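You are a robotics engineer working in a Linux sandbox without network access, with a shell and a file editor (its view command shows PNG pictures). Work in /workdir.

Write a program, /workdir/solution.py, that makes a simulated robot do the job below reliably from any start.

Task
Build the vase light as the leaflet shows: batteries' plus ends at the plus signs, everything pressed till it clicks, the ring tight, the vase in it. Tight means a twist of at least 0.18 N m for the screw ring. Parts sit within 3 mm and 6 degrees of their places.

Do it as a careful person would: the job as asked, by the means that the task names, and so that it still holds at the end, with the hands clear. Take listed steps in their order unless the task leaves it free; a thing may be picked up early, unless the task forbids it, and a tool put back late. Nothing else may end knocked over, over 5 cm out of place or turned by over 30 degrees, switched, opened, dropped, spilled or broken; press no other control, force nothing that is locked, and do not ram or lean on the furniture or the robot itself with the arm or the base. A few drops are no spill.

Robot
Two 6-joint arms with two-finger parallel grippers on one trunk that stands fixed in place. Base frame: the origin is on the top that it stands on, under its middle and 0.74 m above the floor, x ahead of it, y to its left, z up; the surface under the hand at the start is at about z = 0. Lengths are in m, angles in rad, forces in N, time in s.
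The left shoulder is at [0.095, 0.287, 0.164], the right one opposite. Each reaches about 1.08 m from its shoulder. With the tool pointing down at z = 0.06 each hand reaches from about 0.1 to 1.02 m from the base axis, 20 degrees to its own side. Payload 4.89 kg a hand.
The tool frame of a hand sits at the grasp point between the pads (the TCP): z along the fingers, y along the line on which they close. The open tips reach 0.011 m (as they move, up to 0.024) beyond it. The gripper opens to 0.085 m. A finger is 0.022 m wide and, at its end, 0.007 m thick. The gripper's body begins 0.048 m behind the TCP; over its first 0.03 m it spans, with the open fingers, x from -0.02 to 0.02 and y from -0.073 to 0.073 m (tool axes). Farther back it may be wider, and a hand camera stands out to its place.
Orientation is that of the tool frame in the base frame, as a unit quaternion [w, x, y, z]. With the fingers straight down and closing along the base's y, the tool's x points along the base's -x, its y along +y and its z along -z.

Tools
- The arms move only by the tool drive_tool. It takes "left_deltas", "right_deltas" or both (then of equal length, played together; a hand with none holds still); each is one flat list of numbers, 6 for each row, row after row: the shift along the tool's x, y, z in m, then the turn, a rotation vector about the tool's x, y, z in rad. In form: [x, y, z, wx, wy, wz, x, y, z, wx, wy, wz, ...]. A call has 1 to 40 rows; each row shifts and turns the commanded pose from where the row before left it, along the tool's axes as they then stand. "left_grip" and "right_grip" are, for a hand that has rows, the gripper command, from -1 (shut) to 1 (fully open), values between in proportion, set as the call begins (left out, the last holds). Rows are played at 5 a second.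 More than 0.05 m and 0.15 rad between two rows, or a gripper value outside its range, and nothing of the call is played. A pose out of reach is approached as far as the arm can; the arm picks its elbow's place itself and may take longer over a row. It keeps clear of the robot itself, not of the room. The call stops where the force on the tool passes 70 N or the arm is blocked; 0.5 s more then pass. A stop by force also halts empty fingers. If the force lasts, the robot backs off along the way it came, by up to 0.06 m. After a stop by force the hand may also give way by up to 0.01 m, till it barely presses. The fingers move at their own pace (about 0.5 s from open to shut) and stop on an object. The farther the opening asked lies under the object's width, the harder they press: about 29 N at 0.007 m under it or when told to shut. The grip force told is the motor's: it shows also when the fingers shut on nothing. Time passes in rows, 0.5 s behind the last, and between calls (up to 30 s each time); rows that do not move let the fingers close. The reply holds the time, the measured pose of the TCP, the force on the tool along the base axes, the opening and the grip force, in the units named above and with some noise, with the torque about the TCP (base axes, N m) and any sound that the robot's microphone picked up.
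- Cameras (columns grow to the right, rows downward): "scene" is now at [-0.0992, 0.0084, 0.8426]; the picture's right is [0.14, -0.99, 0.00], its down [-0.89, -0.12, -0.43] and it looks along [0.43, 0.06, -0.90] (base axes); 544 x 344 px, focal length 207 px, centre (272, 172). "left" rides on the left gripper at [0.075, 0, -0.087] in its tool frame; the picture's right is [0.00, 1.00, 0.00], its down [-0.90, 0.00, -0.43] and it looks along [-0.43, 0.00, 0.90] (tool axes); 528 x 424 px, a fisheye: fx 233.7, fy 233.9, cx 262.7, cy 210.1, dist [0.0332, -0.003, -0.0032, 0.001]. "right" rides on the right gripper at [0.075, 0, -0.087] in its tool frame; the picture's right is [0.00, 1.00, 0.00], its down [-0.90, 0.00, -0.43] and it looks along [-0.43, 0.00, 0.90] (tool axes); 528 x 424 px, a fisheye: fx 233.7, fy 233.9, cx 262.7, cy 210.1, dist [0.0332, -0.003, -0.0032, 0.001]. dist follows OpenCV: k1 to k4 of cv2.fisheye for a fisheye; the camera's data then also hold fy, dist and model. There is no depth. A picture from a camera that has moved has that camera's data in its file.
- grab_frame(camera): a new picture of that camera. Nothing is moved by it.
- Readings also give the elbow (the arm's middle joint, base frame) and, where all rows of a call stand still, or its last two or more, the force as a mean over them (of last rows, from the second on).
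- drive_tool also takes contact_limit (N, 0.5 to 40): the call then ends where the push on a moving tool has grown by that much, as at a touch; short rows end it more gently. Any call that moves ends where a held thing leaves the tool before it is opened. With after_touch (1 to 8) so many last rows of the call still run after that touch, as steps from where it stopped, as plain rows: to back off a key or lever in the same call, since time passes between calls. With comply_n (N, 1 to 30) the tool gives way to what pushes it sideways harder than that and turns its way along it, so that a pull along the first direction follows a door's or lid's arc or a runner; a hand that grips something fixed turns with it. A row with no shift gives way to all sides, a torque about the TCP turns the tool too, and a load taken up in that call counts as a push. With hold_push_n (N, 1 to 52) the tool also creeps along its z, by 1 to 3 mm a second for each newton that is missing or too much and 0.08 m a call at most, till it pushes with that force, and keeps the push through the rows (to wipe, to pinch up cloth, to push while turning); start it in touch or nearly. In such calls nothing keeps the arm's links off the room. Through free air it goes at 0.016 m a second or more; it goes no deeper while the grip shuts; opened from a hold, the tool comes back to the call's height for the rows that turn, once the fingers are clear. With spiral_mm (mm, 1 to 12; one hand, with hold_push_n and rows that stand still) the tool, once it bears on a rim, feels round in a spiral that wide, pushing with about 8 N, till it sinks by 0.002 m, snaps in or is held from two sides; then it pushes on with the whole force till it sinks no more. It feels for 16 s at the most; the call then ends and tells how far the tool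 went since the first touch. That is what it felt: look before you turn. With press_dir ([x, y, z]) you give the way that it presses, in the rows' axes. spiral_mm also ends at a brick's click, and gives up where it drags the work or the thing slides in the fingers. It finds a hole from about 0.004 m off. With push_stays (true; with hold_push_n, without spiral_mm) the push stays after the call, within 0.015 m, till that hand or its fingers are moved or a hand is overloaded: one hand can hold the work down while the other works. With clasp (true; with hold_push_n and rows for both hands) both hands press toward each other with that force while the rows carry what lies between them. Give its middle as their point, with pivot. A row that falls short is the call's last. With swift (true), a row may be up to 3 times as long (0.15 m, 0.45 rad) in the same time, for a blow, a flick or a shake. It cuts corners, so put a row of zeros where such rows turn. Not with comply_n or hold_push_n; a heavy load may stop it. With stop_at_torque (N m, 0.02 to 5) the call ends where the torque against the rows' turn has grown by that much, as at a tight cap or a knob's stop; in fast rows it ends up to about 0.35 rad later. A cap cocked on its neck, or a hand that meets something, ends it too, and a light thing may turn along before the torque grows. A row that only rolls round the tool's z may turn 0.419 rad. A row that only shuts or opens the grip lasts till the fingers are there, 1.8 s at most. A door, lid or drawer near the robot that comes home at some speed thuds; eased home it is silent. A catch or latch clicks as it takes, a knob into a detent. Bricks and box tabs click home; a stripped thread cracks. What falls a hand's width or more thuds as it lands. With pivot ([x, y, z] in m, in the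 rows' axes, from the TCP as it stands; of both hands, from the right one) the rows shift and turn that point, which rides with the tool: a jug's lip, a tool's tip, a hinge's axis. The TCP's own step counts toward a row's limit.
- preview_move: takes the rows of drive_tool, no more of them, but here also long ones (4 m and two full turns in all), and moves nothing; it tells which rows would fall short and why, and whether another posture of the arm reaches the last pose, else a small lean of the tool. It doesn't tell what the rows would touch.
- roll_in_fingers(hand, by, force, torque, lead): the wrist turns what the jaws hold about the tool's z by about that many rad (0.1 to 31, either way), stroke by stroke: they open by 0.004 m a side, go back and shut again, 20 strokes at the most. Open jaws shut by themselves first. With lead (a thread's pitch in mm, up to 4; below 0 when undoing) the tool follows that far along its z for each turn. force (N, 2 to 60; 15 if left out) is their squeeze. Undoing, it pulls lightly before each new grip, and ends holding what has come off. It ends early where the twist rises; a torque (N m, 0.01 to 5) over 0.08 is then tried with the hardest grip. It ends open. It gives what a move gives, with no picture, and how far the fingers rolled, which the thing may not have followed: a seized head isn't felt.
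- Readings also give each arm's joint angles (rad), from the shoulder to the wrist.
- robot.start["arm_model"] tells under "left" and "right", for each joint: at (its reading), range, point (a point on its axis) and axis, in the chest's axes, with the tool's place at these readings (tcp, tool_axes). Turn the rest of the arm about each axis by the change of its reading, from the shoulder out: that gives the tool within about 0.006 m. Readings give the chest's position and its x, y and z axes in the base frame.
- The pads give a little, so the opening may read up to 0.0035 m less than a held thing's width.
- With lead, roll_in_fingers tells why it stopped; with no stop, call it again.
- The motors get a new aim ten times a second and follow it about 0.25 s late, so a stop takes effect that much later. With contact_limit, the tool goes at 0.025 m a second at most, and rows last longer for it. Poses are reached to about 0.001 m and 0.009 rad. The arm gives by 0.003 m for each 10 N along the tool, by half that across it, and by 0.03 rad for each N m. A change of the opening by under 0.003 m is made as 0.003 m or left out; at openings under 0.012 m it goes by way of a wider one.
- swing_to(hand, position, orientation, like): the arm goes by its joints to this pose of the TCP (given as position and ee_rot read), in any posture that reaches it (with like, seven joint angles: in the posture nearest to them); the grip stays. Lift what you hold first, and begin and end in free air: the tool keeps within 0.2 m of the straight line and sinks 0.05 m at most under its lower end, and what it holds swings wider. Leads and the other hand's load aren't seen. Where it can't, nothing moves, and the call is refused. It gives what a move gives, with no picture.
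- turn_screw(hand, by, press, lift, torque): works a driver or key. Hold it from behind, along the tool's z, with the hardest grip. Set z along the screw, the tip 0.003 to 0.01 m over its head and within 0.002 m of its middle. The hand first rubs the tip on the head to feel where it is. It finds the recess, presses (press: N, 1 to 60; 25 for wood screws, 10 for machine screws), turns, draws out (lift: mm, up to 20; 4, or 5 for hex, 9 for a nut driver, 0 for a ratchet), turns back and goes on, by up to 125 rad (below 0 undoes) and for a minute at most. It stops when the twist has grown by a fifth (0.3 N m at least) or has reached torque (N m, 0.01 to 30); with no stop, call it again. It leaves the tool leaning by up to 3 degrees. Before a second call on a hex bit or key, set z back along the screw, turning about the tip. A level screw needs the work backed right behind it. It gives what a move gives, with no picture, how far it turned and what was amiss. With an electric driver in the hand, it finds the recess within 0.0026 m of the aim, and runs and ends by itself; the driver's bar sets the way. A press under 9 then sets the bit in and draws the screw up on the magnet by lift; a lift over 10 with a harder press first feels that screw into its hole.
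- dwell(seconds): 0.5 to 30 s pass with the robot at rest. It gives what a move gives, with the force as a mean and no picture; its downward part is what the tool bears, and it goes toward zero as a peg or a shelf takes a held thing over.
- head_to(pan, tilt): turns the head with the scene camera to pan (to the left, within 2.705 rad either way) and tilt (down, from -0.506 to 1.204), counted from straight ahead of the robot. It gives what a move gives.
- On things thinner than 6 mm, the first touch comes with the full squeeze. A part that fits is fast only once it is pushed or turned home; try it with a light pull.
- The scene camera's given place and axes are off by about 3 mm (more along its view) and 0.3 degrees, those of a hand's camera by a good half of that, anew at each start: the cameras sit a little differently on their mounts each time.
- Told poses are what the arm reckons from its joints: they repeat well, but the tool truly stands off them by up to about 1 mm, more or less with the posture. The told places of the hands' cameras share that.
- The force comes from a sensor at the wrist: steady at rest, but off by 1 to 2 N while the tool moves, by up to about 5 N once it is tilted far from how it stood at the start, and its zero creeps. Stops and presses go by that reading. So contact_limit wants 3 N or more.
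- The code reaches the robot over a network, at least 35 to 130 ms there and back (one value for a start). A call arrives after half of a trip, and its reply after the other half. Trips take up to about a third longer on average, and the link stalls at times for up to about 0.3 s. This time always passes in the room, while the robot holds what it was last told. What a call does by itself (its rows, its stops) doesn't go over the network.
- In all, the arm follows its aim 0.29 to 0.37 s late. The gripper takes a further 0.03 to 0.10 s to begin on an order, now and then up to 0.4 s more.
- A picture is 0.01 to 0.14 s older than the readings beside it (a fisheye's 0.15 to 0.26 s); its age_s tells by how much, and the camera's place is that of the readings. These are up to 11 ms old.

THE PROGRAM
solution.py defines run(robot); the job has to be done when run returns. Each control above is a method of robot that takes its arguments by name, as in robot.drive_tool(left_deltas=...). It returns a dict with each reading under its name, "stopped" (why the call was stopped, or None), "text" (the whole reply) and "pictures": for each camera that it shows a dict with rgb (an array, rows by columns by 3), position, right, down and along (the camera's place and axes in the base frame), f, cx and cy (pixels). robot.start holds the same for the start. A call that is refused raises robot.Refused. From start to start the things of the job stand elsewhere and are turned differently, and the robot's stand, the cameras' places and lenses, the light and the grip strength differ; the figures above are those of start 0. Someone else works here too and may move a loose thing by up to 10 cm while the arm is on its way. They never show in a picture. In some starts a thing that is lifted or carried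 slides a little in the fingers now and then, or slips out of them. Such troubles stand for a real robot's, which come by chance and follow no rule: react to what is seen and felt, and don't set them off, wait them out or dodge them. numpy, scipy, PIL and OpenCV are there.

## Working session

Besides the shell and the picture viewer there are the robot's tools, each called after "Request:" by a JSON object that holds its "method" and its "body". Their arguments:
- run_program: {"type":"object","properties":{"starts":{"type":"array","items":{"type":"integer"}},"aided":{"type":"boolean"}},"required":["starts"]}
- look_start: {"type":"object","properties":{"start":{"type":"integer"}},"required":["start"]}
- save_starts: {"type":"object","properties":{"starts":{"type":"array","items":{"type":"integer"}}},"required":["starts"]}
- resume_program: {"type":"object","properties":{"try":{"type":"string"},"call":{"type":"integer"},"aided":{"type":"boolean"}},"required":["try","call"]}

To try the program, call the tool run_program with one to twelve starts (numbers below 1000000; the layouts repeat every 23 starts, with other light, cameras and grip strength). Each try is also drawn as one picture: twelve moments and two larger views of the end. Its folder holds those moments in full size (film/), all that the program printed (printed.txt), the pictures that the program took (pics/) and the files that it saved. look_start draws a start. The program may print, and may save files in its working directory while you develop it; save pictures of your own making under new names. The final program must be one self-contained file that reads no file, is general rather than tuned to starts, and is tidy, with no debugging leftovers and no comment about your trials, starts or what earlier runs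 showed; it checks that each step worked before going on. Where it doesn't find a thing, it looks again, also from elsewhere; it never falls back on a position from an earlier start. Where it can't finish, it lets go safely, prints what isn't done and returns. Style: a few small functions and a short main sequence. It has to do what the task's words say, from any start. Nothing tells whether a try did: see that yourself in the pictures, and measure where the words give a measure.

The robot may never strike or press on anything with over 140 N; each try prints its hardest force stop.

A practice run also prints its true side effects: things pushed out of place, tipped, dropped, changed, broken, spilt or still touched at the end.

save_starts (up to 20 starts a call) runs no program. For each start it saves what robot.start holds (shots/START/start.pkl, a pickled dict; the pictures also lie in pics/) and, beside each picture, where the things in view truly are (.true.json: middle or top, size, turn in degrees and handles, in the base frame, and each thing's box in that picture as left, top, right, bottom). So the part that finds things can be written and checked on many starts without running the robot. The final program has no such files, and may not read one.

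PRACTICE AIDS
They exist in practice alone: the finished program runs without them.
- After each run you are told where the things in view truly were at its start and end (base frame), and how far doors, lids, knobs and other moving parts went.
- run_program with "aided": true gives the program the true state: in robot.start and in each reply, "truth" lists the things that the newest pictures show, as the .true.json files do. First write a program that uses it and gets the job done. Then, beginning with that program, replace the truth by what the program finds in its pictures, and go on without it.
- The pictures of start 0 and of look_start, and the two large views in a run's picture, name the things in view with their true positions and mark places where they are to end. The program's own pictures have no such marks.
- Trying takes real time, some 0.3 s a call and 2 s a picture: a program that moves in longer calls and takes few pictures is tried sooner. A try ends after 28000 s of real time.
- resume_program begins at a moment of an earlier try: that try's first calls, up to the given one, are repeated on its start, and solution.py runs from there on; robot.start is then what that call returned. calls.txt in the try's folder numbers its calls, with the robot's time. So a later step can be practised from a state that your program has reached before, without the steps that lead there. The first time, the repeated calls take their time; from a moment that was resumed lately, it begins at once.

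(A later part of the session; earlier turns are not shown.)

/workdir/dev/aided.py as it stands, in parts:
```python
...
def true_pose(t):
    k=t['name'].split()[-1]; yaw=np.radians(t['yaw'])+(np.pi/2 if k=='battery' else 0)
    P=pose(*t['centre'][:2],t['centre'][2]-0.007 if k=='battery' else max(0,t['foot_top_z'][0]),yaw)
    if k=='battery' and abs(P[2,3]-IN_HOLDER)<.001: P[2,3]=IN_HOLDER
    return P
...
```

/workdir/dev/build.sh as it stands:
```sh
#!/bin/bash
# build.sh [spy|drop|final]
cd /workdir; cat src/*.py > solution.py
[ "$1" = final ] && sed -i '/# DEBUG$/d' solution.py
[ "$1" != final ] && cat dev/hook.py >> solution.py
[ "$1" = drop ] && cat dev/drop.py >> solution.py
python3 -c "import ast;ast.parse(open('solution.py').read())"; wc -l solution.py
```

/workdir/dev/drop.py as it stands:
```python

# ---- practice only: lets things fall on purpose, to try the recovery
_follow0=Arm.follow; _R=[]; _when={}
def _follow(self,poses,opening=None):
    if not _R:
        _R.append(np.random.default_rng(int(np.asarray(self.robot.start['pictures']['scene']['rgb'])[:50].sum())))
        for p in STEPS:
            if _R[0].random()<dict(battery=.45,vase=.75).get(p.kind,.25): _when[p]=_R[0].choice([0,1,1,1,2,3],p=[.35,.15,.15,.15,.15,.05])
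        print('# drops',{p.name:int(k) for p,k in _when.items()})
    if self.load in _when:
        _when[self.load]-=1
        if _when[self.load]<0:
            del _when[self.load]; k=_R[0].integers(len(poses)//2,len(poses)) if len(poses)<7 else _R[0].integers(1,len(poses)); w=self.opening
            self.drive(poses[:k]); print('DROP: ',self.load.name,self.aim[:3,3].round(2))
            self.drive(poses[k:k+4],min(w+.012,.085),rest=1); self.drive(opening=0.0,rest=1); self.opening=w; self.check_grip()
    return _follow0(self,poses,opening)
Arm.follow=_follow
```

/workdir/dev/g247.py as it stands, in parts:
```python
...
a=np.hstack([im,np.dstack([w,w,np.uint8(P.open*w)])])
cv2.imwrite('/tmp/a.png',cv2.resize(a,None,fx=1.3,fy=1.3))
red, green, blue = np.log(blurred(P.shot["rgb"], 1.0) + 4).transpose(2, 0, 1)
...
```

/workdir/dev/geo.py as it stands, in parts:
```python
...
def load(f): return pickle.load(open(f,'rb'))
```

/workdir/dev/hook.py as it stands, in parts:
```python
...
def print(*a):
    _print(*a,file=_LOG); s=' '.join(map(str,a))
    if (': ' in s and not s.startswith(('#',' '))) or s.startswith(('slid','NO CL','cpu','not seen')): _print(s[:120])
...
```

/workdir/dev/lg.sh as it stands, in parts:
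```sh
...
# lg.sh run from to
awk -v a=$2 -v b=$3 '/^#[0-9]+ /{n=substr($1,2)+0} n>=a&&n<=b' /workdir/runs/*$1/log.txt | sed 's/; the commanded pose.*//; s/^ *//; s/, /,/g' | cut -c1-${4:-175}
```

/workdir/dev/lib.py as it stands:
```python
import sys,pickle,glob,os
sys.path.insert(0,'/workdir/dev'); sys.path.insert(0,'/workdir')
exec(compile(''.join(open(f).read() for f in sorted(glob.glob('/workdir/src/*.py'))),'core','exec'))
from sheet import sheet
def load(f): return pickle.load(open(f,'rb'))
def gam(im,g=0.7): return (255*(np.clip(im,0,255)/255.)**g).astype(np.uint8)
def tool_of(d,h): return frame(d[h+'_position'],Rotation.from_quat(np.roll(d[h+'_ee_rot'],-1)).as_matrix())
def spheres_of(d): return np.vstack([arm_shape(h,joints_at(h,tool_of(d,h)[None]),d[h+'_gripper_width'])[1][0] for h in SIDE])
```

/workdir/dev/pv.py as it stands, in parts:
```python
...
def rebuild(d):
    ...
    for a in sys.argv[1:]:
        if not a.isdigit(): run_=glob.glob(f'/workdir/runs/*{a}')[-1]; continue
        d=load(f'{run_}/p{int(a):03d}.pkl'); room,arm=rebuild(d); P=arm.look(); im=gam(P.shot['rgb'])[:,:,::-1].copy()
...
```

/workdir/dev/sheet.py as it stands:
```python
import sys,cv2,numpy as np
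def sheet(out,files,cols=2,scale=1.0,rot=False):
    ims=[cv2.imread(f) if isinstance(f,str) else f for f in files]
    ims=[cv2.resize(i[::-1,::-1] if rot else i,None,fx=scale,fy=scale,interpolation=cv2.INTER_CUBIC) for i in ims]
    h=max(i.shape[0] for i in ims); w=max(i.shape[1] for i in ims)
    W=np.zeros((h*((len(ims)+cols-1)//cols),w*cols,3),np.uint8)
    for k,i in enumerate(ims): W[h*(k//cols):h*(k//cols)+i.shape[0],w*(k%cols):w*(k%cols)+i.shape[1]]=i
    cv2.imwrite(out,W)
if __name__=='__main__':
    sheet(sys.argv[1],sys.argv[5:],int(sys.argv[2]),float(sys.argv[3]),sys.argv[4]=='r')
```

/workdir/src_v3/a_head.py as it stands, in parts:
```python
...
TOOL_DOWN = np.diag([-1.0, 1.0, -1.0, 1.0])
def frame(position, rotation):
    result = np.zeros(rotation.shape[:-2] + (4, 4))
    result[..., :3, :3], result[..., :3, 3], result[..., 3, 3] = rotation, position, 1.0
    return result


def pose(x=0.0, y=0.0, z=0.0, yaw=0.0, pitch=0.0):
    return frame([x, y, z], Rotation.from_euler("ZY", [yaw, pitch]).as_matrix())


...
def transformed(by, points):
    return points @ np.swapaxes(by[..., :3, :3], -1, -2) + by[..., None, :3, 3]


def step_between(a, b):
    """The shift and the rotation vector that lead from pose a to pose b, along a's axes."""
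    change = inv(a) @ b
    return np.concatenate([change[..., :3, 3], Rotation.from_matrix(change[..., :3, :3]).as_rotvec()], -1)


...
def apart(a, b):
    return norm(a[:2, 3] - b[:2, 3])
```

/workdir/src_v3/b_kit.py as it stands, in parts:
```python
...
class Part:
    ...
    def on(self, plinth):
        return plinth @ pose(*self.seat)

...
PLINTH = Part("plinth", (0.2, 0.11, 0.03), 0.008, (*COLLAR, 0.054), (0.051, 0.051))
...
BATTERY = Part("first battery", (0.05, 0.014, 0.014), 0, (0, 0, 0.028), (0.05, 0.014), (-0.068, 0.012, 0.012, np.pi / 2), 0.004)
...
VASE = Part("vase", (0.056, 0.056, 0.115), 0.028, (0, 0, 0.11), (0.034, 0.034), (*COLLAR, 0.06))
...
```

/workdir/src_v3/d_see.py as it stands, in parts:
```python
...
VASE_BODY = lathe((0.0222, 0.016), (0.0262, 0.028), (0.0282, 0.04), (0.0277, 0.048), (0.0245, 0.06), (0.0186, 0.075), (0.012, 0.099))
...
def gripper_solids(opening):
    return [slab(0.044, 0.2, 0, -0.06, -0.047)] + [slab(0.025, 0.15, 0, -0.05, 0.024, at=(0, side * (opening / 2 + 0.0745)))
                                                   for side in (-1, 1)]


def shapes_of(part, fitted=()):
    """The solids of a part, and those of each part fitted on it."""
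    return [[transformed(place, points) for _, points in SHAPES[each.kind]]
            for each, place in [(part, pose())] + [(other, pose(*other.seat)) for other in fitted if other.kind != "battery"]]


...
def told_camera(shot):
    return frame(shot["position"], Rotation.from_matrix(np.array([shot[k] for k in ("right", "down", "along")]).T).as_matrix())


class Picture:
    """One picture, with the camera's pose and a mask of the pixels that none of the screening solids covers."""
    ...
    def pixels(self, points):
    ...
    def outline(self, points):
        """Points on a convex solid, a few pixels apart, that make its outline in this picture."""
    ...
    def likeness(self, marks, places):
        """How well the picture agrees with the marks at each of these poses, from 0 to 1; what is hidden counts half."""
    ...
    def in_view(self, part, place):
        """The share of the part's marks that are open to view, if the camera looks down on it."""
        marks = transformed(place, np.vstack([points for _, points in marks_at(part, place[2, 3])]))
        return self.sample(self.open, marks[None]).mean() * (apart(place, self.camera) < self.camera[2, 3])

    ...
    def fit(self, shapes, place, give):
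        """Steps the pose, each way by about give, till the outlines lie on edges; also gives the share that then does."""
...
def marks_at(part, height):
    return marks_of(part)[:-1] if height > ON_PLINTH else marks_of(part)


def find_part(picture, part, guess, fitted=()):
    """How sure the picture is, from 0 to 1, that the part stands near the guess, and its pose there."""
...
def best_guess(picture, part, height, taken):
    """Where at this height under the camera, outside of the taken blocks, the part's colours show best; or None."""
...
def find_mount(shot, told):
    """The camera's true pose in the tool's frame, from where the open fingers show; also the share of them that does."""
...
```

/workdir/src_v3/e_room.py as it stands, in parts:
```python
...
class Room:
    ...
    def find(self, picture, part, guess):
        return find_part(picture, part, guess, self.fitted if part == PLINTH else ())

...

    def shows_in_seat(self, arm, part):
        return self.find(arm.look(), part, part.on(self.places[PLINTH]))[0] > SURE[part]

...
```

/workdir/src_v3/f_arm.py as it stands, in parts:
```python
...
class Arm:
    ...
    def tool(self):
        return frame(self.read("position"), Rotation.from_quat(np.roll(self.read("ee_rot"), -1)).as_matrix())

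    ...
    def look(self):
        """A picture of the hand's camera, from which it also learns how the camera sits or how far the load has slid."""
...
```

View /workdir/runs/027_start304/film.png

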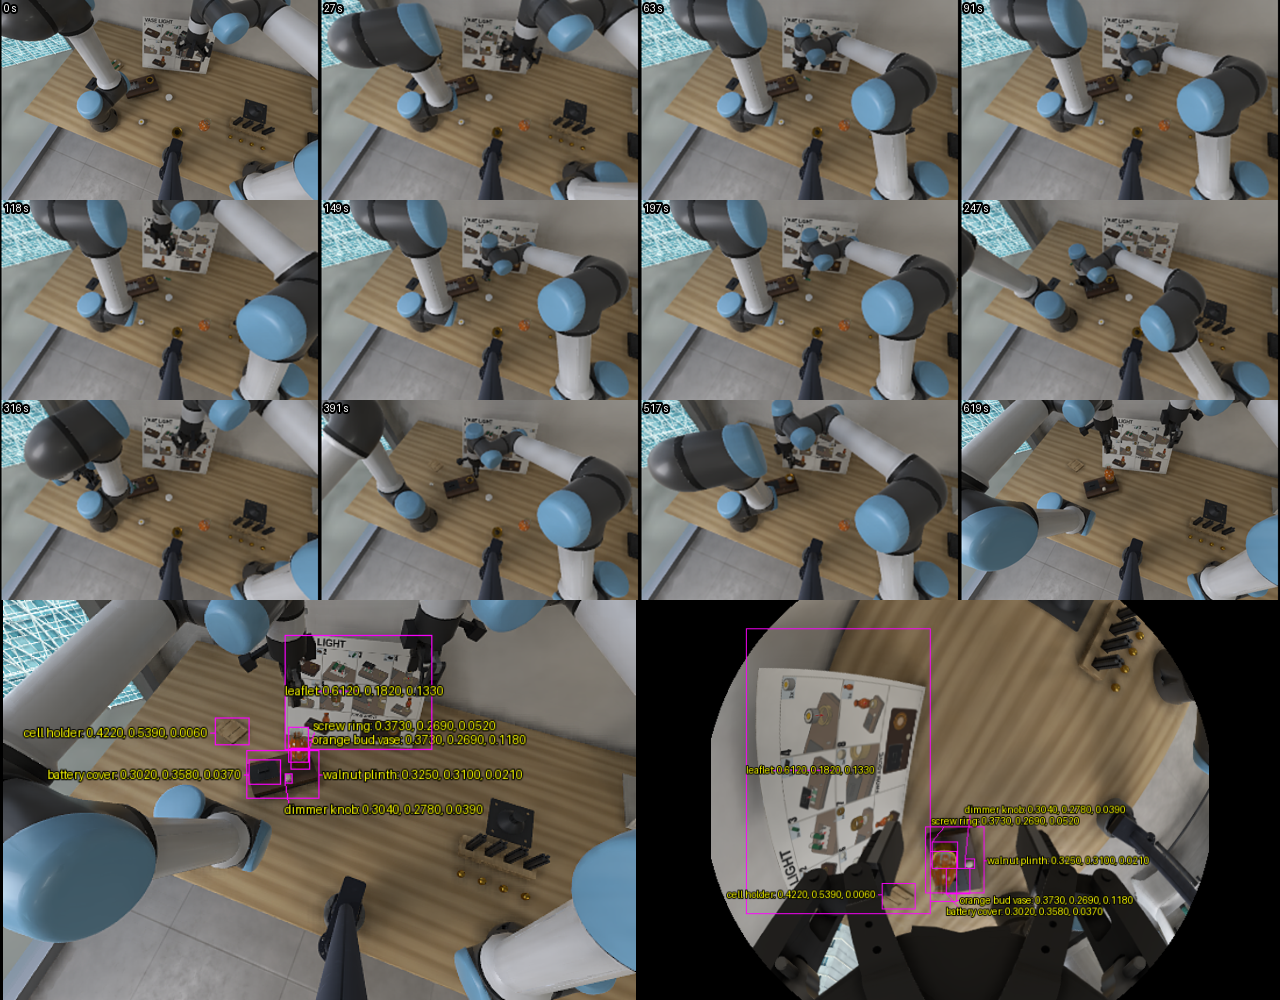

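```bash
cd /workdir; bash dev/build.sh spy
```

```text
1411 solution.py
```

Request:
{"method": "run_program", "body": {"starts": [304,306,307], "aided": true}}

```text
start 304: the program ran to its end; ended at 969 s after 531 calls; force stops 0; side effects: none; picture: runs/028_start304/film.png
truly, at the start (base frame, m): walnut plinth middle [0.325, 0.311, 0.021], turned -51.0 degrees; diffuser cap middle [0.316, 0.124, 0.008], turned 101.0 degrees; orange bud vase middle [0.207, -0.108, 0.058], turned 54.0 degrees; battery middle [0.429, 0.559, 0.015], turned -110.0 degrees; battery middle [0.414, 0.517, 0.015], turned -110.0 degrees; battery cover middle [0.242, 0.606, 0.01], turned -4.0 degrees; lamp puck middle [0.114, 0.215, 0.012], turned 172.0 degrees; screw ring middle [0.128, 0.014, 0.016], turned -178.0 degrees; dimmer knob middle [0.277, 0.493, 0.009], turned -161.0 degrees; leaflet middle [0.612, 0.182, 0.133], turned -77.0 degrees; corner post middle [0.285, -0.265, 0.054], turned -90.0 degrees
truly, at the end (base frame, m): walnut plinth middle [0.33, 0.316, 0.021], turned -57.0 degrees; diffuser cap middle [0.373, 0.271, 0.05], turned 104.0 degrees; orange bud vase middle [0.207, -0.108, 0.058], turned 54.0 degrees; battery cover middle [0.312, 0.367, 0.037], turned -57.0 degrees; screw ring middle [0.373, 0.271, 0.052], turned -169.0 degrees; dimmer knob middle [0.24, 0.249, 0.009], turned -107.0 degrees; leaflet middle [0.612, 0.182, 0.133], turned -77.0 degrees; cell holder middle [0.422, 0.539, 0.006], turned -110.0 degrees
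dimmer knob: the dimmer knob is not in the fingers
dimmer knob: the dimmer knob does not go in
dimmer knob: the dimmer knob does not go in
dimmer knob: the dimmer knob does not go in
dimmer knob: it is not home
dimmer knob: the dimmer knob does not go in
dimmer knob: the dimmer knob does not go in
dimmer knob: the dimmer knob does not go in
dimmer knob: the dimmer knob does not go in
dimmer knob: the dimmer knob does not go in
dimmer knob: the dimmer knob does not go in
dimmer knob: the dimmer knob does not go in
Not in place: dimmer knob, vase
cpu 46.1

start 306: the program ran to its end; ended at 665 s after 318 calls; force stops 0; side effects: none; picture: runs/028_start306/film.png
truly, at the start (base frame, m): walnut plinth middle [0.284, 0.398, 0.021], turned -58.0 degrees; diffuser cap middle [0.414, 0.176, 0.008], turned 105.0 degrees; orange bud vase middle [0.119, -0.05, 0.058], turned -54.0 degrees; battery middle [0.616, 0.537, 0.015], turned -129.0 degrees; battery middle [0.588, 0.503, 0.015], turned -129.0 degrees; battery cover middle [0.531, 0.331, 0.01], turned -31.0 degrees; lamp puck middle [0.276, 0.043, 0.012], turned 179.0 degrees; screw ring middle [0.112, 0.067, 0.016], turned -85.0 degrees; dimmer knob middle [0.41, 0.495, 0.009], turned 143.0 degrees; leaflet middle [0.506, 0.034, 0.133], turned -128.0 degrees; cell holder middle [0.603, 0.521, 0.006], turned -129.0 degrees
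truly, at the end (base frame, m): walnut plinth middle [0.278, 0.353, 0.021], turned -64.0 degrees; orange bud vase middle [0.316, 0.304, 0.118], turned -28.0 degrees; battery cover middle [0.266, 0.405, 0.037], turned 116.0 degrees; screw ring middle [0.316, 0.303, 0.052], turned -145.0 degrees; dimmer knob middle [0.251, 0.327, 0.039], turned -126.0 degrees; leaflet middle [0.506, 0.034, 0.133], turned -128.0 degrees
first battery: the first battery is not in the fingers
cpu 69.2

start 307: the program ran to its end; ended at 760 s after 402 calls; force stops 0; side effects: vl knob on the floor; picture: runs/028_start307/film.png
truly, at the start (base frame, m): walnut plinth middle [0.192, -0.048, 0.021], turned 95.0 degrees; diffuser cap middle [0.298, -0.245, 0.008], turned -106.0 degrees; orange bud vase middle [0.3, -0.402, 0.058], turned -179.0 degrees; battery middle [0.336, 0.256, 0.015], turned -93.0 degrees; battery middle [0.334, 0.212, 0.015], turned -93.0 degrees; battery cover middle [0.221, 0.172, 0.01], turned -110.0 degrees; lamp puck middle [0.126, -0.232, 0.012], turned -93.0 degrees; screw ring middle [0.05, -0.172, 0.016], turned -112.0 degrees; dimmer knob middle [0.265, 0.34, 0.009], turned 165.0 degrees; leaflet middle [0.624, -0.115, 0.133], turned -98.0 degrees; cell holder middle [0.335, 0.235, 0.006], turned -93.0 degrees
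truly, at the end (base frame, m): walnut plinth middle [0.181, -0.052, 0.021], turned 89.0 degrees; diffuser cap middle [0.169, 0.011, 0.05], turned -92.0 degrees; orange bud vase middle [0.3, -0.402, 0.058], turned -179.0 degrees; battery cover middle [0.169, -0.104, 0.037], turned -91.0 degrees; screw ring middle [0.17, 0.01, 0.052], turned 144.0 degrees; cell holder middle [0.335, 0.235, 0.006], turned -93.0 degrees
second battery: the second battery is not in the fingers
second battery: the second battery is not in the fingers
second battery fingertips:  -1.4 False
dimmer knob: the dimmer knob is not in the fingers
dimmer knob: the dimmer knob is nowhere to be seen
dimmer knob: the dimmer knob is nowhere to be seen
dimmer knob: the dimmer knob is nowhere to be seen
dimmer knob: the dimmer knob is nowhere to be seen
dimmer knob: the dimmer knob is nowhere to be seen
dimmer knob: the dimmer knob is nowhere to be seen
dimmer knob: the dimmer knob is nowhere to be seen
dimmer knob: the dimmer knob is nowhere to be seen
dimmer knob: the dimmer knob is nowhere to be seen
dimmer knob: the dimmer knob is nowhere to be seen
dimmer knob: the dimmer knob is nowhere to be seen
Not in place: dimmer knob, vase
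cpu 74.2
```

```bash
cd /workdir; for d in 028_start304 028_start306 028_start307; do echo == $d; grep -B7 "is not in the fingers" runs/$d/log.txt | sed 's/; the commanded pose.*//; s/^ *//; s/, /,/g' | cut -c1-230; done
```

```text
== 028_start304
#206 t390 l move<home_in<take n4 [0.2896,0.4919,0.0715] F [-1.1,0.0,0.6] w 0.0339 0.0
#207 t392 l move<settle<take n3 [0.2872,0.4924,0.0611] F [-0.4,-0.1,0.6] w 0.0339 0.0
#208 t393 l move<settle<take n3 [0.287,0.4931,0.0605] F [-0.6,-0.2,1.5] w 0.0339 0.1
#209 t396 l feel<lower<take n12 [0.2801,0.4934,0.0277] F [-0.6,0.1,0.4] w 0.0339 0.1
#210 t397 l take<fetch n1 [0.2801,0.4933,0.0278] F [-0.8,0.1,0.8] w 0.0217 21.5
#211 t399 l move<fetch n6 [0.3108,0.4927,0.1749] F [-0.7,-0.1,0.1] w 0.0217 21.9
#212 t401 l travel<set_down<fetch n35 [0.3085,0.5006,0.1734] F [-1.0,0.0,0.4] w 0.0 17.2 heard: thud stopped in row 4 (left hand): the held thing left the tool
dimmer knob: the dimmer knob is not in the fingers
== 028_start306
#28 t55 l move<settle<take n3 [0.5892,0.5037,0.0706] F [-0.4,-0.4,-0.3] w 0.0632 0.0
#29 t56 l move<settle<take n3 [0.5902,0.5044,0.0704] F [-0.5,0.0,-0.4] w 0.0632 0.1
#30 t57 l move<settle<take n3 [0.5892,0.5035,0.0706] F [-0.5,-0.2,-0.4] w 0.0632 0.0
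#31 t61 l feel<lower<take n12 [0.5894,0.504,0.0365] F [-0.2,0.1,-0.4] w 0.0632 0.1
#32 t62 l take<fetch n1 [0.5895,0.504,0.0369] F [-0.6,-0.3,-0.1] w 0.05 35.5
#33 t64 l move<fetch n6 [0.5893,0.5038,0.1867] F [-0.1,0.2,-0.9] w 0.05 35.5
#34 t71 l travel<set_down<fetch n10 [0.4595,0.391,0.1871] F [0.1,-1.0,-0.6] w 0.0 28.9 heard: thud stopped in row 7 (left hand): the held thing left the tool
first battery: the first battery is not in the fingers
== 028_start307
in hand battery [-1.1 -0.7 22.3] tilt 12 size [0.014,0.05,0.014] [0.16,0.177]
seen pli(1.7 0.6 -0.4d) rin(-1.6 0.3) cov(0.9 -0.3 -179.8d) puc(-2.5 0.7) cap(-1.9 -2.1)
#44 t91 r move<home_in<over_seat n5 [0.2233,-0.0814,0.0853] F [0.5,0.9,-0.3] w 0.014 35.5
#45 pic right plinth ['home_in','over_seat','seat']
in hand battery [-0.7  0.3 22.3] tilt 12 size [0.014,0.05,0.014] [0.055,0.072]
seen pli(0.9 0.7 -0.4d) puc(-1.9 1.2)
#46 t93 r move<home_in<over_seat n4 [0.1836,-0.0859,0.0851] F [0.6,0.4,-0.4] w 0.0 29.3 stopped in row 4 (right hand): the held thing left the tool
second battery: the second battery is not in the fingers
--
#65 t124 r move<home_in<take n5 [0.1809,-0.1329,0.0925] F [0.4,0.3,0.0] w 0.0636 0.1
#66 pic right second battery ['home_in','take','fetch']
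seen pli(0.1 0.5 -0.1d) bat(1.2 -0.2 -0.8d)
#67 t126 r move<home_in<take n3 [0.1828,-0.0928,0.0907] F [0.2,0.8,0.1] w 0.0636 0.1
#68 t127 r move<settle<take n3 [0.1828,-0.0927,0.0802] F [0.6,0.8,0.3] w 0.0636 0.0
#69 t130 r feel<lower<take n12 [0.1829,-0.0927,0.0474] F [0.0,0.4,3.1] w 0.0636 0.0
#70 t132 r take<fetch n1 [0.1846,-0.0922,0.049] F [3.2,1.6,7.9] w 0.0 27.9 heard: snap
second battery: the second battery is not in the fingers
--
seen kno(-0.3 -0.2)
#197 t405 r move<home_in<take n4 [0.2657,0.3403,0.0723] F [0.3,0.1,-0.1] w 0.034 0.1
#198 t406 r move<settle<take n3 [0.2656,0.3403,0.0616] F [0.4,0.6,-0.1] w 0.034 0.1
#199 t410 r feel<lower<take n12 [0.2655,0.3403,0.0279] F [0.2,0.3,0.0] w 0.034 0.0
#200 t411 r take<fetch n1 [0.2655,0.3403,0.0277] F [0.0,0.2,0.1] w 0.0212 35.8
#201 t413 r move<fetch n6 [0.2657,0.3402,0.178] F [0.5,0.3,-0.2] w 0.0212 36.1
#202 t414 r travel<home_in<over_seat n11 [0.2781,0.2411,0.2151] F [0.0,0.3,0.3] w 0.0 28.4 heard: thud stopped in row 3 (right hand): the held thing left the tool
dimmer knob: the dimmer knob is not in the fingers
```

```bash
cd /workdir; ls runs/027_start304/pics | head -30 | tr '\n' ' '; cat dev/data.py | head -40; cat > dev/pp.py <<'E'
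# pp.py run i j k ... : the program's own pictures (by index among png files), side by side
from data import *
import lib
ims=[]
for a in sys.argv[1:]:
    if not a.isdigit(): run_=glob.glob(f'/workdir/runs/*{a}')[-1]; files=sorted(glob.glob(run_+'/pics/*.png')); continue
    im=gam(cv2.imread(files[int(a)])); im=cv2.resize(im,(528,424)); cv2.putText(im,files[int(a)].split('/')[-1],(5,20),0,.6,(0,255,255),2); ims.append(im)
sheet('/tmp/a.png',ims,min(3,len(ims)))
E
cd dev; python3 pp.py 027_start304 4 5 6 7 8 9 11 13 18
```

```text
000_left.json 000_left.png 000_right.json 000_right.png 000_scene.json 000_scene.png 003_scene.json 003_scene.png 005_left.json 005_left.png 009_right.json 009_right.png 012_left.json 012_left.png 014_left.json 014_left.png 035_right.json 035_right.png 038_right.json 038_right.png 049_right.json 049_right.png 051_right.json 051_right.png 053_right.json 053_right.png 065_right.json 065_right.png 067_right.json 067_right.png from lib import *
np.set_printoptions(precision=2,suppress=True,linewidth=170)
INDEX=load('/workdir/dev/index.pkl')
PARTS={p.name:p for p in STEPS+[PLINTH]}
def true_pose(t):
    k=t['name'].split()[-1]; yaw=np.radians(t['yaw'])+(np.pi/2 if k=='battery' else 0)
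    return pose(*t['centre'][:2],t['centre'][2]-0.007 if k=='battery' else max(0,t['foot_top_z'][0]),yaw)
def truths(d,kind): return [true_pose(t) for t in d['truth'] if t['name'].split()[-1]==kind and 'holder' not in t['name']]
def finger_screens(tool,width):
    return [transformed(tool,slab(0.025,0.15,0,-0.05,0.024,at=(0,s*(width/2+0.0745)))) for s in (-1,1)]+[transformed(tool,slab(0.044,0.2,0,-0.06,-0.047))]
def screens_of(d):
    out=[]
    for h,a in d['arms'].items():
        T=tool_of(d['pose'],h); S=arm_shape(h,joints_at(h,T[None]),a['opening'],PARTS.get(a['load']))[1][0]
        if h==d['camera']: S=S[:HAND.start]; out+=finger_screens(T,d['pose'][h+'_gripper_width'])
        out+=[s[:3]+BALL*(s[3]+.004) for s in S]
    return out
NOMINAL=frame([.075,0,-.0866],Rotation.from_matrix(np.array([[0,1,0],[-.9026,0,-.4305],[-.4305,0,.9026]]).T).as_matrix())
def pic_of(d,mount=None): return Picture(d['pic'],told_camera(d['pic']) if d['camera']=='scene' else tool_of(d['pose'],d['camera'])@(NOMINAL if mount is None else mount),screens_of(d))
def crop(P,solids,size=70,scale=3,extra=None):
    c=P.pixels(np.vstack(solids)).mean(0); o=c-size/2
    M=np.array([[scale,0,-o[0]*scale],[0,scale,-o[1]*scale]])
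    im=cv2.warpAffine(gam(P.shot['rgb'],.75)[:,:,::-1],M,(int(size*scale),)*2,flags=cv2.INTER_CUBIC)
    if extra!='plain':
      for r in P.match_edges([solids],pose(),2):
        q=(P.pixels(r[None,:3])[0]-o)*scale; cv2.circle(im,tuple(np.int32(q.round())),1,(0,0,255) if r[7]>2 else (255,0,255),-1)
    return im

def bary(V,Q):
    """each Q as a blend of two of the vertices V"""
    W=np.zeros((len(Q),len(V)))
    for k,q in enumerate(Q):
        D=V-q; n=norm(D,axis=1); i=n.argmin()
        if n[i]<1e-7: W[k,i]=1; continue
        c=D@D[i]/n/n[i]+n*1e-4; j=c.argmin()
        if c[j]>-0.999:
            U=D/n[:,None]; C=U@U.T; i,j=np.unravel_index(C.argmin(),C.shape)
        W[k,i]=n[j]/(n[i]+n[j]); W[k,j]=n[i]/(n[i]+n[j])
    return W
MOUNTS=load('/workdir/dev/fm_hull.pkl')
```

View /tmp/a.png

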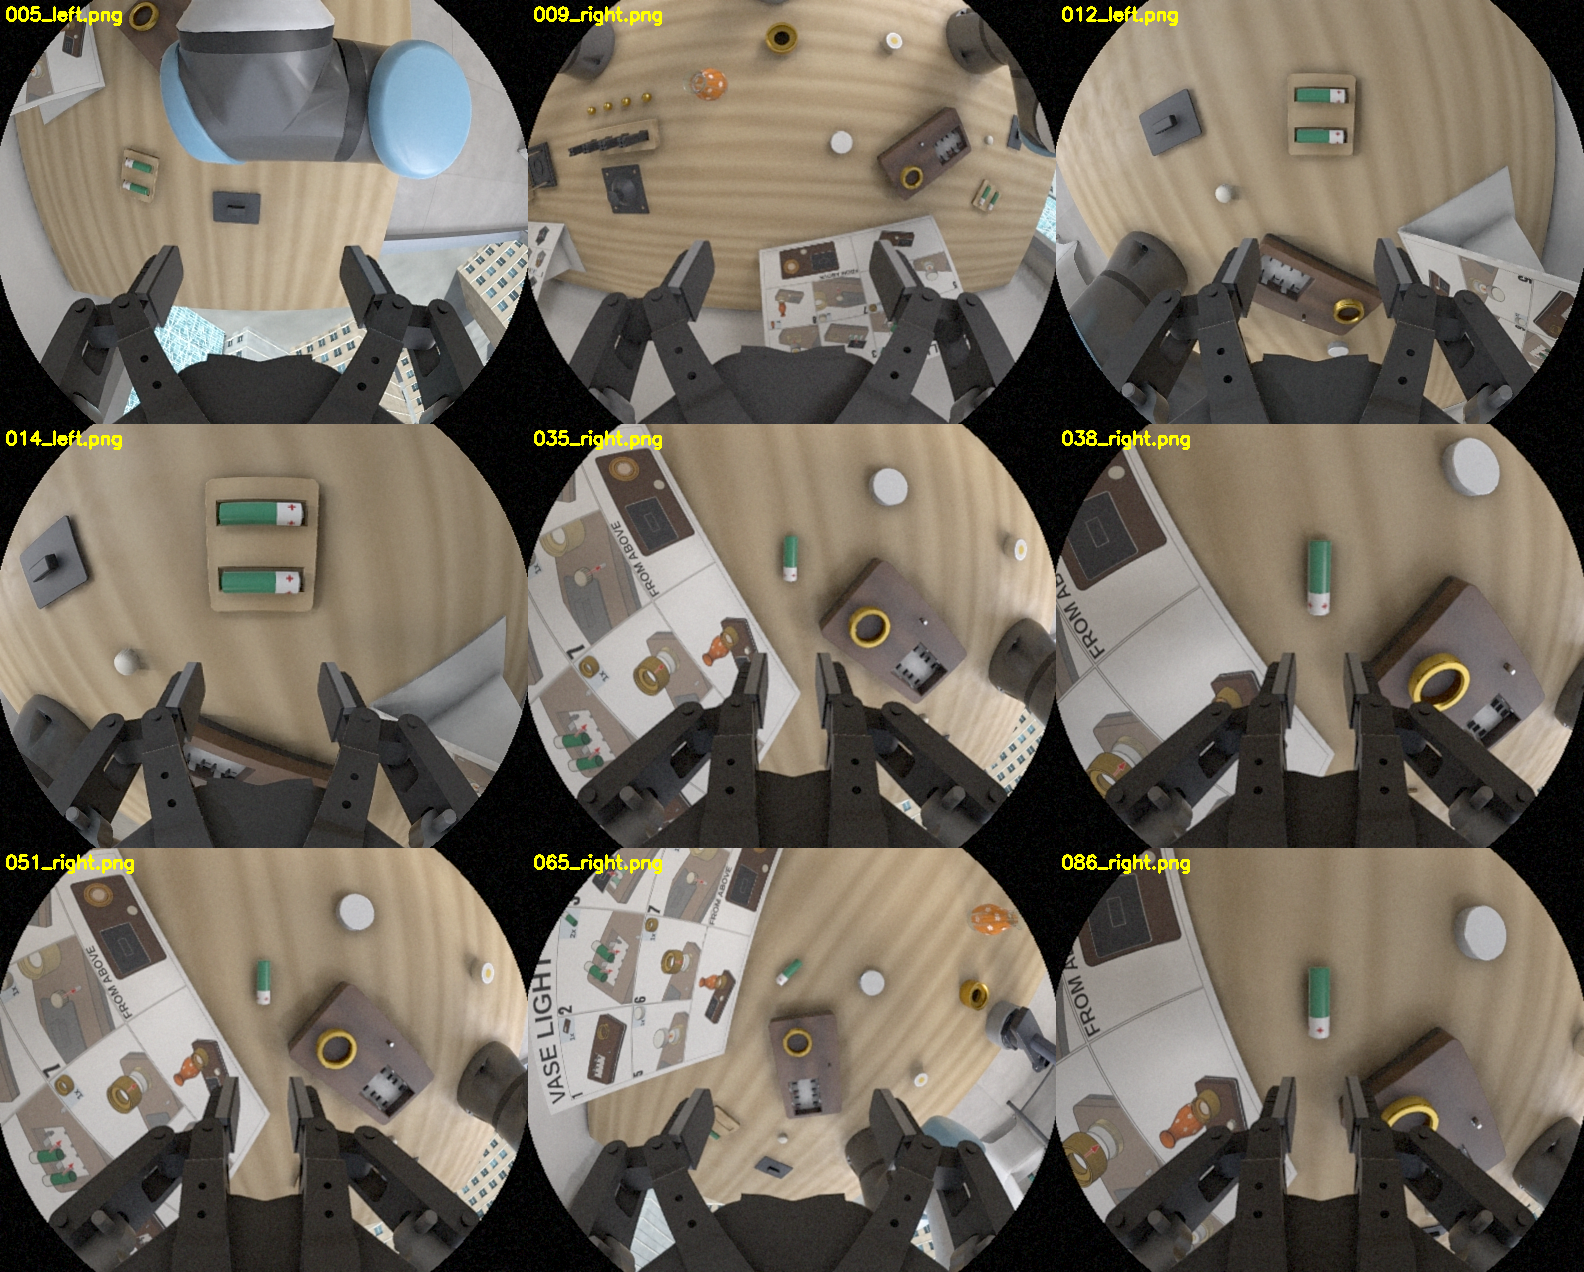

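```bash
cd /workdir/dev; cat lib.py | head -30; cat ../runs/027_start304/pics/038_right.json; echo; cat ../runs/027_start304/pics/000_right.json
```

```text
import sys,pickle,glob,os
sys.path.insert(0,'/workdir/dev'); sys.path.insert(0,'/workdir')
exec(compile(''.join(open(f).read() for f in sorted(glob.glob('/workdir/src/*.py'))),'core','exec'))
from sheet import sheet
def load(f): return pickle.load(open(f,'rb'))
def gam(im,g=0.7): return (255*(np.clip(im,0,255)/255.)**g).astype(np.uint8)
def tool_of(d,h): return frame(d[h+'_position'],Rotation.from_quat(np.roll(d[h+'_ee_rot'],-1)).as_matrix())
def spheres_of(d): return np.vstack([arm_shape(h,joints_at(h,tool_of(d,h)[None]),d[h+'_gripper_width'])[1][0] for h in SIDE])
{"position": [0.431, 0.1491, 0.1596], "right": [-0.9665, 0.2566, -0.0023], "down": [0.2305, 0.8721, 0.4317], "along": [0.1127, 0.4167, -0.902], "f": 233.7, "cx": 262.7, "cy": 210.1, "fy": 233.9, "dist": [0.0332, -0.003, -0.0032, 0.001], "model": "fisheye", "age_s": 0.214}
{"position": [0.3085, 0.0612, 0.4035], "right": [-0.0006, 1.0, -0.0], "down": [0.902, 0.0006, 0.4317], "along": [0.4317, 0.0002, -0.902], "f": 233.7, "cx": 262.7, "cy": 210.1, "fy": 233.9, "dist": [0.0332, -0.003, -0.0032, 0.001], "model": "fisheye", "age_s": 0.226}
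```

```bash
cd /workdir/dev; cat > own.py <<'E'
# own.py : helpers for the program's own pictures (png + json)
from data import *
import json
def shot_of(f):
    s=json.load(open(f[:-4]+'.json')); s['rgb']=cv2.imread(f)[:,:,::-1].copy(); return s
def mounts_of(run,hand):
    s=shot_of(f'{run}/pics/000_{hand}.png'); C=told_camera(s)
    # tool straight down
    yaw=np.arctan2(-C[0,0],C[1,0]); R=(pose(yaw=yaw)@TOOL_DOWN)[:3,:3]
    told=frame([.075,0,-.087],R.T@C[:3,:3]); return told,*find_mount(s,told)
def own_pic(run,name,width=.03):
    hand=name.split('_')[1]; told,mount,sup=mounts_of(run,hand); s=shot_of(f'{run}/pics/{name}.png'); tool=told_camera(s)@inv(told)
    return Picture(s,tool@mount,[transformed(tool,p) for p in gripper_solids(width)]),tool
E
python3 - <<'E'
from own import *
np.set_printoptions(precision=4)
run='/workdir/runs/027_start304'
print(step_between(*mounts_of(run,'right')[:2]),mounts_of(run,'right')[2])
for f in sorted(glob.glob(run+'/pics/*_right.png'))[2:28]:
    n=os.path.basename(f)[:-4]; P,tool=own_pic(run,n)
    g=best_guess(P,BATTERY,0.008,[])
    if g is None: print(n,None); continue
    out=[]
    for z in (0,.008):
        g2=find_part(P,BATTERY,pose(z=z-g[2,3])@g)
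        h=P.fit(shapes_of(BATTERY),g2[1],[.004,.004,.004,0,0,.12])[0]
        out+=[round(g2[0],2),g2[1][:3,3],round(h[2,3],4)]
    print(n,tool[:3,3],*out)
E
```

```text
[-0.0007  0.0014  0.0019 -0.0006 -0.0003  0.0001] 0.8548387096774194
035_right [0.4501 0.2212 0.1779] 0.87 [0.4402 0.1823 0.    ] -0.0004 0.87 [0.4399 0.1808 0.008 ] 0.0058
038_right [0.4504 0.2215 0.0726] 0.75 [0.4404 0.1823 0.    ] 0.0003 0.72 [0.44   0.1797 0.008 ] 0.0054
049_right [0.421  0.2173 0.2994] 0.91 [0.4362 0.1833 0.    ] 0.0001 0.9 [0.4366 0.1827 0.008 ] 0.0069
051_right [0.4461 0.222  0.1859] 0.86 [0.4357 0.1839 0.    ] -0.0003 0.86 [0.4354 0.1824 0.008 ] 0.006
053_right [0.4446 0.2212 0.0807] 0.8 [0.4361 0.1837 0.    ] 0.0021 0.76 [0.4357 0.1812 0.008 ] 0.0054
065_right [0.4151 0.2169 0.2999] 0.88 [0.4404 0.1819 0.    ] 0.0006 0.88 [0.4406 0.1813 0.008 ] 0.0073
067_right [0.4494 0.2205 0.1865] 0.84 [0.4403 0.1823 0.    ] 0.0003 0.84 [0.44  0.181 0.008] 0.0069
069_right [0.4501 0.2206 0.0813] 0.82 [0.4403 0.1829 0.    ] -0.0009 0.82 [0.4403 0.1829 0.    ] -0.0009
082_right [0.4057 0.2035 0.2995] 0.83 [0.4399 0.1813 0.    ] -0.0002 0.83 [0.4404 0.181  0.008 ] 0.0068
084_right [0.4416 0.2213 0.1855] 0.82 [0.4397 0.1815 0.    ] -0.0006 0.83 [0.4396 0.1801 0.008 ] 0.006
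086_right [0.4409 0.2198 0.0804] 0.79 [0.4399 0.1815 0.    ] 0.0014 0.79 [0.4399 0.1815 0.    ] 0.0014
097_right [0.4197 0.2138 0.3005] 0.89 [0.4364 0.182  0.    ] -0.0003 0.89 [0.4368 0.1809 0.008 ] 0.0072
100_right [0.4375 0.2213 0.1862] 0.86 [0.4366 0.1818 0.    ] -0.0002 0.86 [0.4366 0.1803 0.008 ] 0.0064
102_right [0.4373 0.2204 0.0809] 0.73 [0.4367 0.1818 0.    ] 0.0009 0.7 [0.4367 0.1793 0.008 ] 0.0043
110_right [0.4017 0.1996 0.3   ] 0.86 [0.4365 0.1816 0.    ] -0.0006 0.83 [0.4371 0.1812 0.008 ] 0.0066
113_right [0.4371 0.2218 0.1855] 0.85 [0.4359 0.1816 0.    ] -0.0004 0.85 [0.4359 0.1802 0.008 ] 0.006
115_right [0.4371 0.2208 0.0807] 0.8 [0.4364 0.1818 0.    ] 0.002 0.75 [0.4364 0.1793 0.008 ] 0.0052
123_right [0.4161 0.2142 0.2996] 0.88 [0.4362 0.1814 0.    ] -0.0006 0.87 [0.4366 0.1804 0.008 ] 0.0073
125_right [0.436  0.221  0.1855] 0.87 [0.4358 0.1818 0.    ] -0.0013 0.84 [0.4358 0.1803 0.008 ] 0.0056
127_right [0.436  0.2203 0.0803] 0.78 [0.4363 0.182  0.    ] 0.0011 0.73 [0.4365 0.1794 0.008 ] 0.0051
138_right [0.4166 0.215  0.2999] 0.9 [0.4366 0.1821 0.    ] -0.0006 0.9 [0.437  0.1812 0.008 ] 0.0072
140_right [0.4368 0.2218 0.1854] 0.85 [0.4364 0.1818 0.    ] -0.0005 0.81 [0.4363 0.1803 0.008 ] 0.0064
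142_right [0.4367 0.2203 0.081 ] 0.76 [0.4368 0.1822 0.    ] 0.0008 0.74 [0.437  0.1795 0.008 ] 0.0043
153_right [0.4019 0.1996 0.2995] 0.9 [0.4371 0.1817 0.    ] -0.0003 0.9 [0.4378 0.1812 0.008 ] 0.0066
155_right [0.4369 0.2222 0.1854] 0.87 [0.437  0.1822 0.    ] -0.0007 0.87 [0.4371 0.1807 0.008 ] 0.0061
157_right [0.4363 0.2213 0.0807] 0.8 [0.4368 0.1821 0.    ] -0.0013 0.8 [0.4368 0.1821 0.    ] -0.0013
```

```bash
cd /workdir/dev; export OMP_NUM_THREADS=1 OPENBLAS_NUM_THREADS=1; cat > bh.py <<'E'
from pv import *
rows=[]
files=sorted(f for r in ('022','023','024','025','026','028') for f in glob.glob(f'/workdir/runs/{r}_*/p*.pkl'))
keep=[]
for f in files:
    d=load(f)
    if d['camera']=='scene' or 'arms' not in d or 'places' not in d: continue
    for t in d['truth']:
        if t['name']=='battery' and t['centre'][2]<0.0165 and min(t['tilt'],180-t['tilt'])%90<200:
            T=true_pose(t); tool=tool_of(d['pose'],d['camera'])
            if apart(T,tool)<0.1 and 'battery' in (d['part'] or '') : keep.append((f,T))
print(len(keep),sum(T[2,3]<.004 for f,T in keep))
pickle.dump(keep,open('bh.pkl','wb'))
E
python3 bh.py; ls ../runs | cut -c1-3 | uniq -c | tail -12
```

```text
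      1 017
      1 018
     10 019
      1 020
      3 021
      6 022
     12 023
      1 024
     12 025
      8 026
     12 027
      3 028Traceback (most recent call last):
  File "/workdir/dev/bh.py", line 7, in <module>
    if d['camera']=='scene' or 'arms' not in d or 'places' not in d: continue
       ~^^^^^^^^^^
TypeError: list indices must be integers or slices, not str
```

```bash
cd /workdir/dev; export OMP_NUM_THREADS=1 OPENBLAS_NUM_THREADS=1; sed -i "s/p\*.pkl/p[0-9][0-9][0-9].pkl/" bh.py; python3 bh.py; cat > bh2.py <<'E'
from pv import *
keep=load('bh.pkl'); rng=np.random.default_rng(0)
tab=[k for k in keep if k[1][2,3]<.004]; hol=[k for k in keep if k[1][2,3]>=.004]; hol=[hol[i] for i in rng.permutation(len(hol))[:150]]
sh=shapes_of(BATTERY); out=[]
for f,T in tab+hol:
    d=load(f); room,arm=rebuild(d)
    if arm.load: continue
    P=arm.look()
    if P.in_view(BATTERY,T)<.9: continue
    c=P.camera[:3,3]; r=[]
    for z in (0,.004,.008):
        g=T.copy(); mid=T[:3,3]+[0,0,.009]; s=(c[2]-z-.009)/(c[2]-mid[2]); g[:3,3]=c+(mid-c)*s-[0,0,.009]
        g,sup=P.fit(sh,g,[.004,.004,0,0,0,.12])
        r+=[sup,P.fit(sh,g,[.004,.004,.004,0,0,.12])[0][2,3]*1000,P.fit(sh,g,[.008,.008,.012,0,0,.12])[0][2,3]*1000]
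    out.append([T[2,3]*1000,c[2],*r])
out=np.array(out); pickle.dump(out,open('bh2.pkl','wb'))
for cls,m in (('table',out[:,0]<4),('holder',out[:,0]>=4)):
    for lo,hi in ((0,.2),(.2,.31),(.31,1)):
        o=out[m&(out[:,1]>lo)&(out[:,1]<=hi)]
        if len(o):
            print(cls,lo,len(o),'sup0-sup8',np.percentile(o[:,2]-o[:,8],[0,10,50,90,100]))
            for k,n in ((3,'from0'),(9,'from8'),(6,'from4'),(4,'from0 loose'),(10,'from8 loose'),(7,'from4 loose')): print('     ',n,np.percentile(o[:,k],[0,10,50,90,100]))
E
python3 bh2.py
```

```text
330 73
table 0 27 sup0-sup8 [-0.    0.06  0.17  0.28  0.32]
      from0 [-3.15 -0.99 -0.4   1.92  3.6 ]
      from8 [0.87 1.04 2.41 4.18 5.54]
      from4 [-1.36  0.11  1.02  2.51  4.55]
      from0 loose [-5.83 -3.46 -0.71  2.21  4.59]
      from8 loose [-4.63 -1.27 -0.1   2.5   4.87]
      from4 loose [-4.75 -2.21 -0.43  2.23  4.65]
table 0.2 29 sup0-sup8 [-0.05 -0.    0.    0.03  0.05]
      from0 [-1.39 -1.06 -0.41  0.55  1.63]
      from8 [4.49 4.86 5.8  6.35 6.56]
      from4 [1.64 1.9  2.69 3.16 3.73]
      from0 loose [-6.11 -3.66 -0.66  1.09  2.98]
      from8 loose [-2.69 -1.17  0.99  2.72  3.87]
      from4 loose [-4.32 -2.42 -0.17  1.95  3.56]
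table 0.31 17 sup0-sup8 [-0.06 -0.    0.    0.04  0.06]
      from0 [-0.79 -0.62 -0.27  0.06  0.23]
      from8 [6.35 7.11 7.4  7.7  7.96]
      from4 [3.07 3.31 3.54 3.75 3.98]
      from0 loose [-5.9  -3.99 -1.88  0.24  1.18]
      from8 loose [1.32 2.8  4.45 5.64 7.86]
      from4 loose [-2.2  -0.29  1.22  2.88  3.36]
holder 0 74 sup0-sup8 [-0.38 -0.29 -0.18 -0.09 -0.02]
      from0 [ 2.26  4.17  6.88  8.62 10.19]
      from8 [ 5.98  7.35  9.06 11.5  14.13]
      from4 [ 4.35  5.78  8.08  9.9  10.55]
      from0 loose [ 4.16  6.13  8.85 12.33 17.67]
      from8 loose [ 4.9   6.92  9.22 13.66 18.03]
      from4 loose [ 4.7   6.35  9.14 13.03 18.01]
holder 0.2 69 sup0-sup8 [-0.17 -0.08 -0.    0.03  0.12]
      from0 [0.15 1.15 2.03 3.54 4.41]
      from8 [ 7.27  7.59  9.09 10.56 12.01]
      from4 [3.68 4.36 5.81 7.14 8.25]
      from0 loose [ 1.31  4.27  8.94 13.98 21.96]
      from8 loose [ 5.21  6.7  11.5  16.62 23.27]
      from4 loose [ 2.55  5.7  10.37 15.37 22.37]
holder 0.31 6 sup0-sup8 [0.   0.   0.   0.02 0.03]
      from0 [-0.09 -0.02  0.35  0.76  0.82]
      from8 [7.55 7.66 8.04 8.57 8.62]
      from4 [3.75 3.81 4.23 4.64 4.69]
      from0 loose [-0.7  -0.05  2.19  5.61  6.14]
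      from8 loose [ 5.4   5.84  8.25 12.29 12.69]
      from4 loose [2.07 2.54 5.16 8.75 9.08]
```

```bash
cd /workdir/dev; export OMP_NUM_THREADS=1 OPENBLAS_NUM_THREADS=1; cat > bh3.py <<'E'
from pv import *
from own import *
keep=load('bh.pkl'); sh=shapes_of(BATTERY); out=[]
def feats(P,T):
    c=P.camera[:3,3]; r=[]
    def at(z):
        g=T.copy(); mid=T[:3,3]+[0,0,.009]; s=(c[2]-z-.009)/(c[2]-mid[2]); g[:3,3]=c+(mid-c)*s-[0,0,.009]; return g
    for z in (0,.008): r+=[P.fit(sh,at(z),[.004,.004,0,0,0,.12])[1]]
    r+=[P.fit(sh,at(.004),[.004,.004,.004,0,0,.12])[0][2,3]*1000,P.fit(sh,at(.004),[.008,.008,.012,0,0,.12])[0][2,3]*1000]
    for z in (0,.008):
        g=pose(z=z-T[2,3])@T; r+=[P.fit(sh,g,[.004,.004,0,0,0,.12])[1]]
    return r
for f,T in keep:
    d=load(f); room,arm=rebuild(d)
    if arm.load or arm.tool[2,3]>.115: continue
    P=arm.look()
    if P.in_view(BATTERY,T)<.9: continue
    out.append([T[2,3]*1000,*feats(P,T)])
run='/workdir/runs/027_start304'
for n in '038 053 069 086 102 115 127 142 157'.split():
    P,tool=own_pic(run,n+'_right'); g=best_guess(P,BATTERY,0.0,[]); g=P.fit(sh,g,[.004,.004,0,0,0,.12])[0]; out.append([-1,*feats(P,g)])
o=np.array(out); pickle.dump(o,open('bh3.pkl','wb'))
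for cls,m in (('304',o[:,0]==-1),('table',(o[:,0]<4)&(o[:,0]!=-1)),('holder',o[:,0]>=4)):
    q=o[m]; print(cls,len(q))
    for n,v in (('sup',q[:,2]-q[:,1]),('sup plain',q[:,6]-q[:,5]),('from4',q[:,3]),('loose',q[:,4]),('both',q[:,3]+15*(q[:,2]-q[:,1]))): print('   ',n,np.percentile(v,[0,3,10,50,90,97,100]))
E
python3 bh3.py; grep -h "bat+MOVED" ../runs/02[2-8]*/log.txt | grep -o "bat+MOVED\[[^]]*\]" | head -20
```

```text
304 9
    sup [-0.2  -0.16 -0.08 -0.03 -0.    0.01  0.02]
    sup plain [-0.2  -0.17 -0.1  -0.03 -0.    0.    0.01]
    from4 [1.04 1.06 1.11 2.8  3.95 3.97 3.98]
    loose [-2.43 -2.15 -1.51  1.52  3.38  3.57  3.65]
    both [-1.82 -1.3  -0.1   2.67  3.3   3.44  3.49]
table 27
    sup [-0.32 -0.29 -0.28 -0.17 -0.06 -0.01  0.  ]
    sup plain [-0.3  -0.28 -0.27 -0.18 -0.06 -0.01  0.  ]
    from4 [-1.38 -1.14 -0.47  0.89  2.35  4.36  4.56]
    loose [-4.82 -4.38 -3.66 -0.46  2.29  4.4   4.76]
    both [-5.18 -4.86 -4.46 -1.24  0.74  4.05  4.59]
holder 122
    sup [0.   0.03 0.08 0.18 0.29 0.36 0.41]
    sup plain [0.   0.06 0.09 0.18 0.32 0.39 0.43]
    from4 [ 4.24  5.05  5.7   8.21  9.94 11.74 15.88]
    loose [ 4.43  5.5   6.17  9.25 13.35 16.98 17.94]
    both [ 5.06  5.77  7.49 10.85 14.17 16.08 22.06]
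bat+MOVED[0.233 0.075 0.   ]
bat+MOVED[0.247 0.073 0.   ]
```

```bash
cd /workdir/dev; export OMP_NUM_THREADS=1 OPENBLAS_NUM_THREADS=1; cat > vs.py <<'E'
from pv import *
ims=[]
for r in sorted(glob.glob('/workdir/runs/02[568]_*')):
    f=sorted(glob.glob(r+'/p[0-9][0-9][0-9].pkl'))[-1]; d=load(f)
    if 'shows_in_seat' not in d['who']: continue
    room,arm=rebuild(d); P=arm.look(); g=VASE.on(room.places[PLINTH]); s,p=room.find(P,VASE,g)
    print(f[-22:],round(s,2),P.in_view(VASE,g),P.likeness(marks_at(VASE,.06),g[None]),step_between(g,p)[:3]*1000,P.fit(shapes_of(VASE),g,[.004,.004,.003,0,0,0])[1])
    im=gam(P.shot['rgb'])[:,:,::-1].copy(); cv2.drawContours(im,cv2.findContours(np.uint8(P.open),cv2.RETR_LIST,cv2.CHAIN_APPROX_SIMPLE)[0],-1,(255,128,0),1)
    for q in P.pixels(P.outline(transformed(g,VASE_BODY))): cv2.circle(im,tuple(np.int32(q.round())),1,(0,255,0),-1)
    ims.append(im)
sheet('/tmp/a.png',ims[:3],3)
E
python3 vs.py
```

```text
/025_start232/p257.pkl 0.28 1.0 [0.53] [-0.82 -2.6  -1.75] 0.38636363636363635
/025_start239/p245.pkl 0.3 1.0 [0.42] [ 0.75 -1.69 -1.3 ] 0.7727272727272727
/025_start247/p229.pkl 0.35 1.0 [0.39] [ 0.08  4.79 -2.23] 0.7272727272727273
/025_start248/p272.pkl 0.17 1.0 [0.28] [ 0.71  2.21 -3.07] 0.6363636363636364
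/025_start249/p216.pkl 0.32 1.0 [0.37] [-0.17  0.44  1.55] 0.8888888888888888
/025_start251/p266.pkl 0.31 1.0 [0.47] [ 0.51 -2.05 -0.66] 0.7045454545454546
/025_start252/p225.pkl 0.18 1.0 [0.28] [ 0.87  0.65 -0.96] 0.6363636363636364
/025_start253/p223.pkl 0.23 1.0 [0.35] [ 1.09 -1.48 -0.65] 0.75
/025_start254/p232.pkl 0.22 1.0 [0.36] [1.94 0.39 0.08] 0.6590909090909091
/026_start250/p354.pkl 0.23 1.0 [0.37] [ 2.02 -0.06  0.41] 0.6363636363636364
/026_start255/p283.pkl 0.24 1.0 [0.37] [ 1.61 -0.81  0.16] 0.6590909090909091
/026_start258/p416.pkl 0.38 1.0 [0.53] [ 1.79 -1.18 -2.8 ] 0.6046511627906976
/026_start259/p372.pkl 0.28 1.0 [0.5] [ 0.14 -2.33 -1.16] 0.5909090909090909
/028_start306/p318.pkl 0.29 1.0 [0.44] [-1.9  -1.6  -0.87] 0.6363636363636364
```

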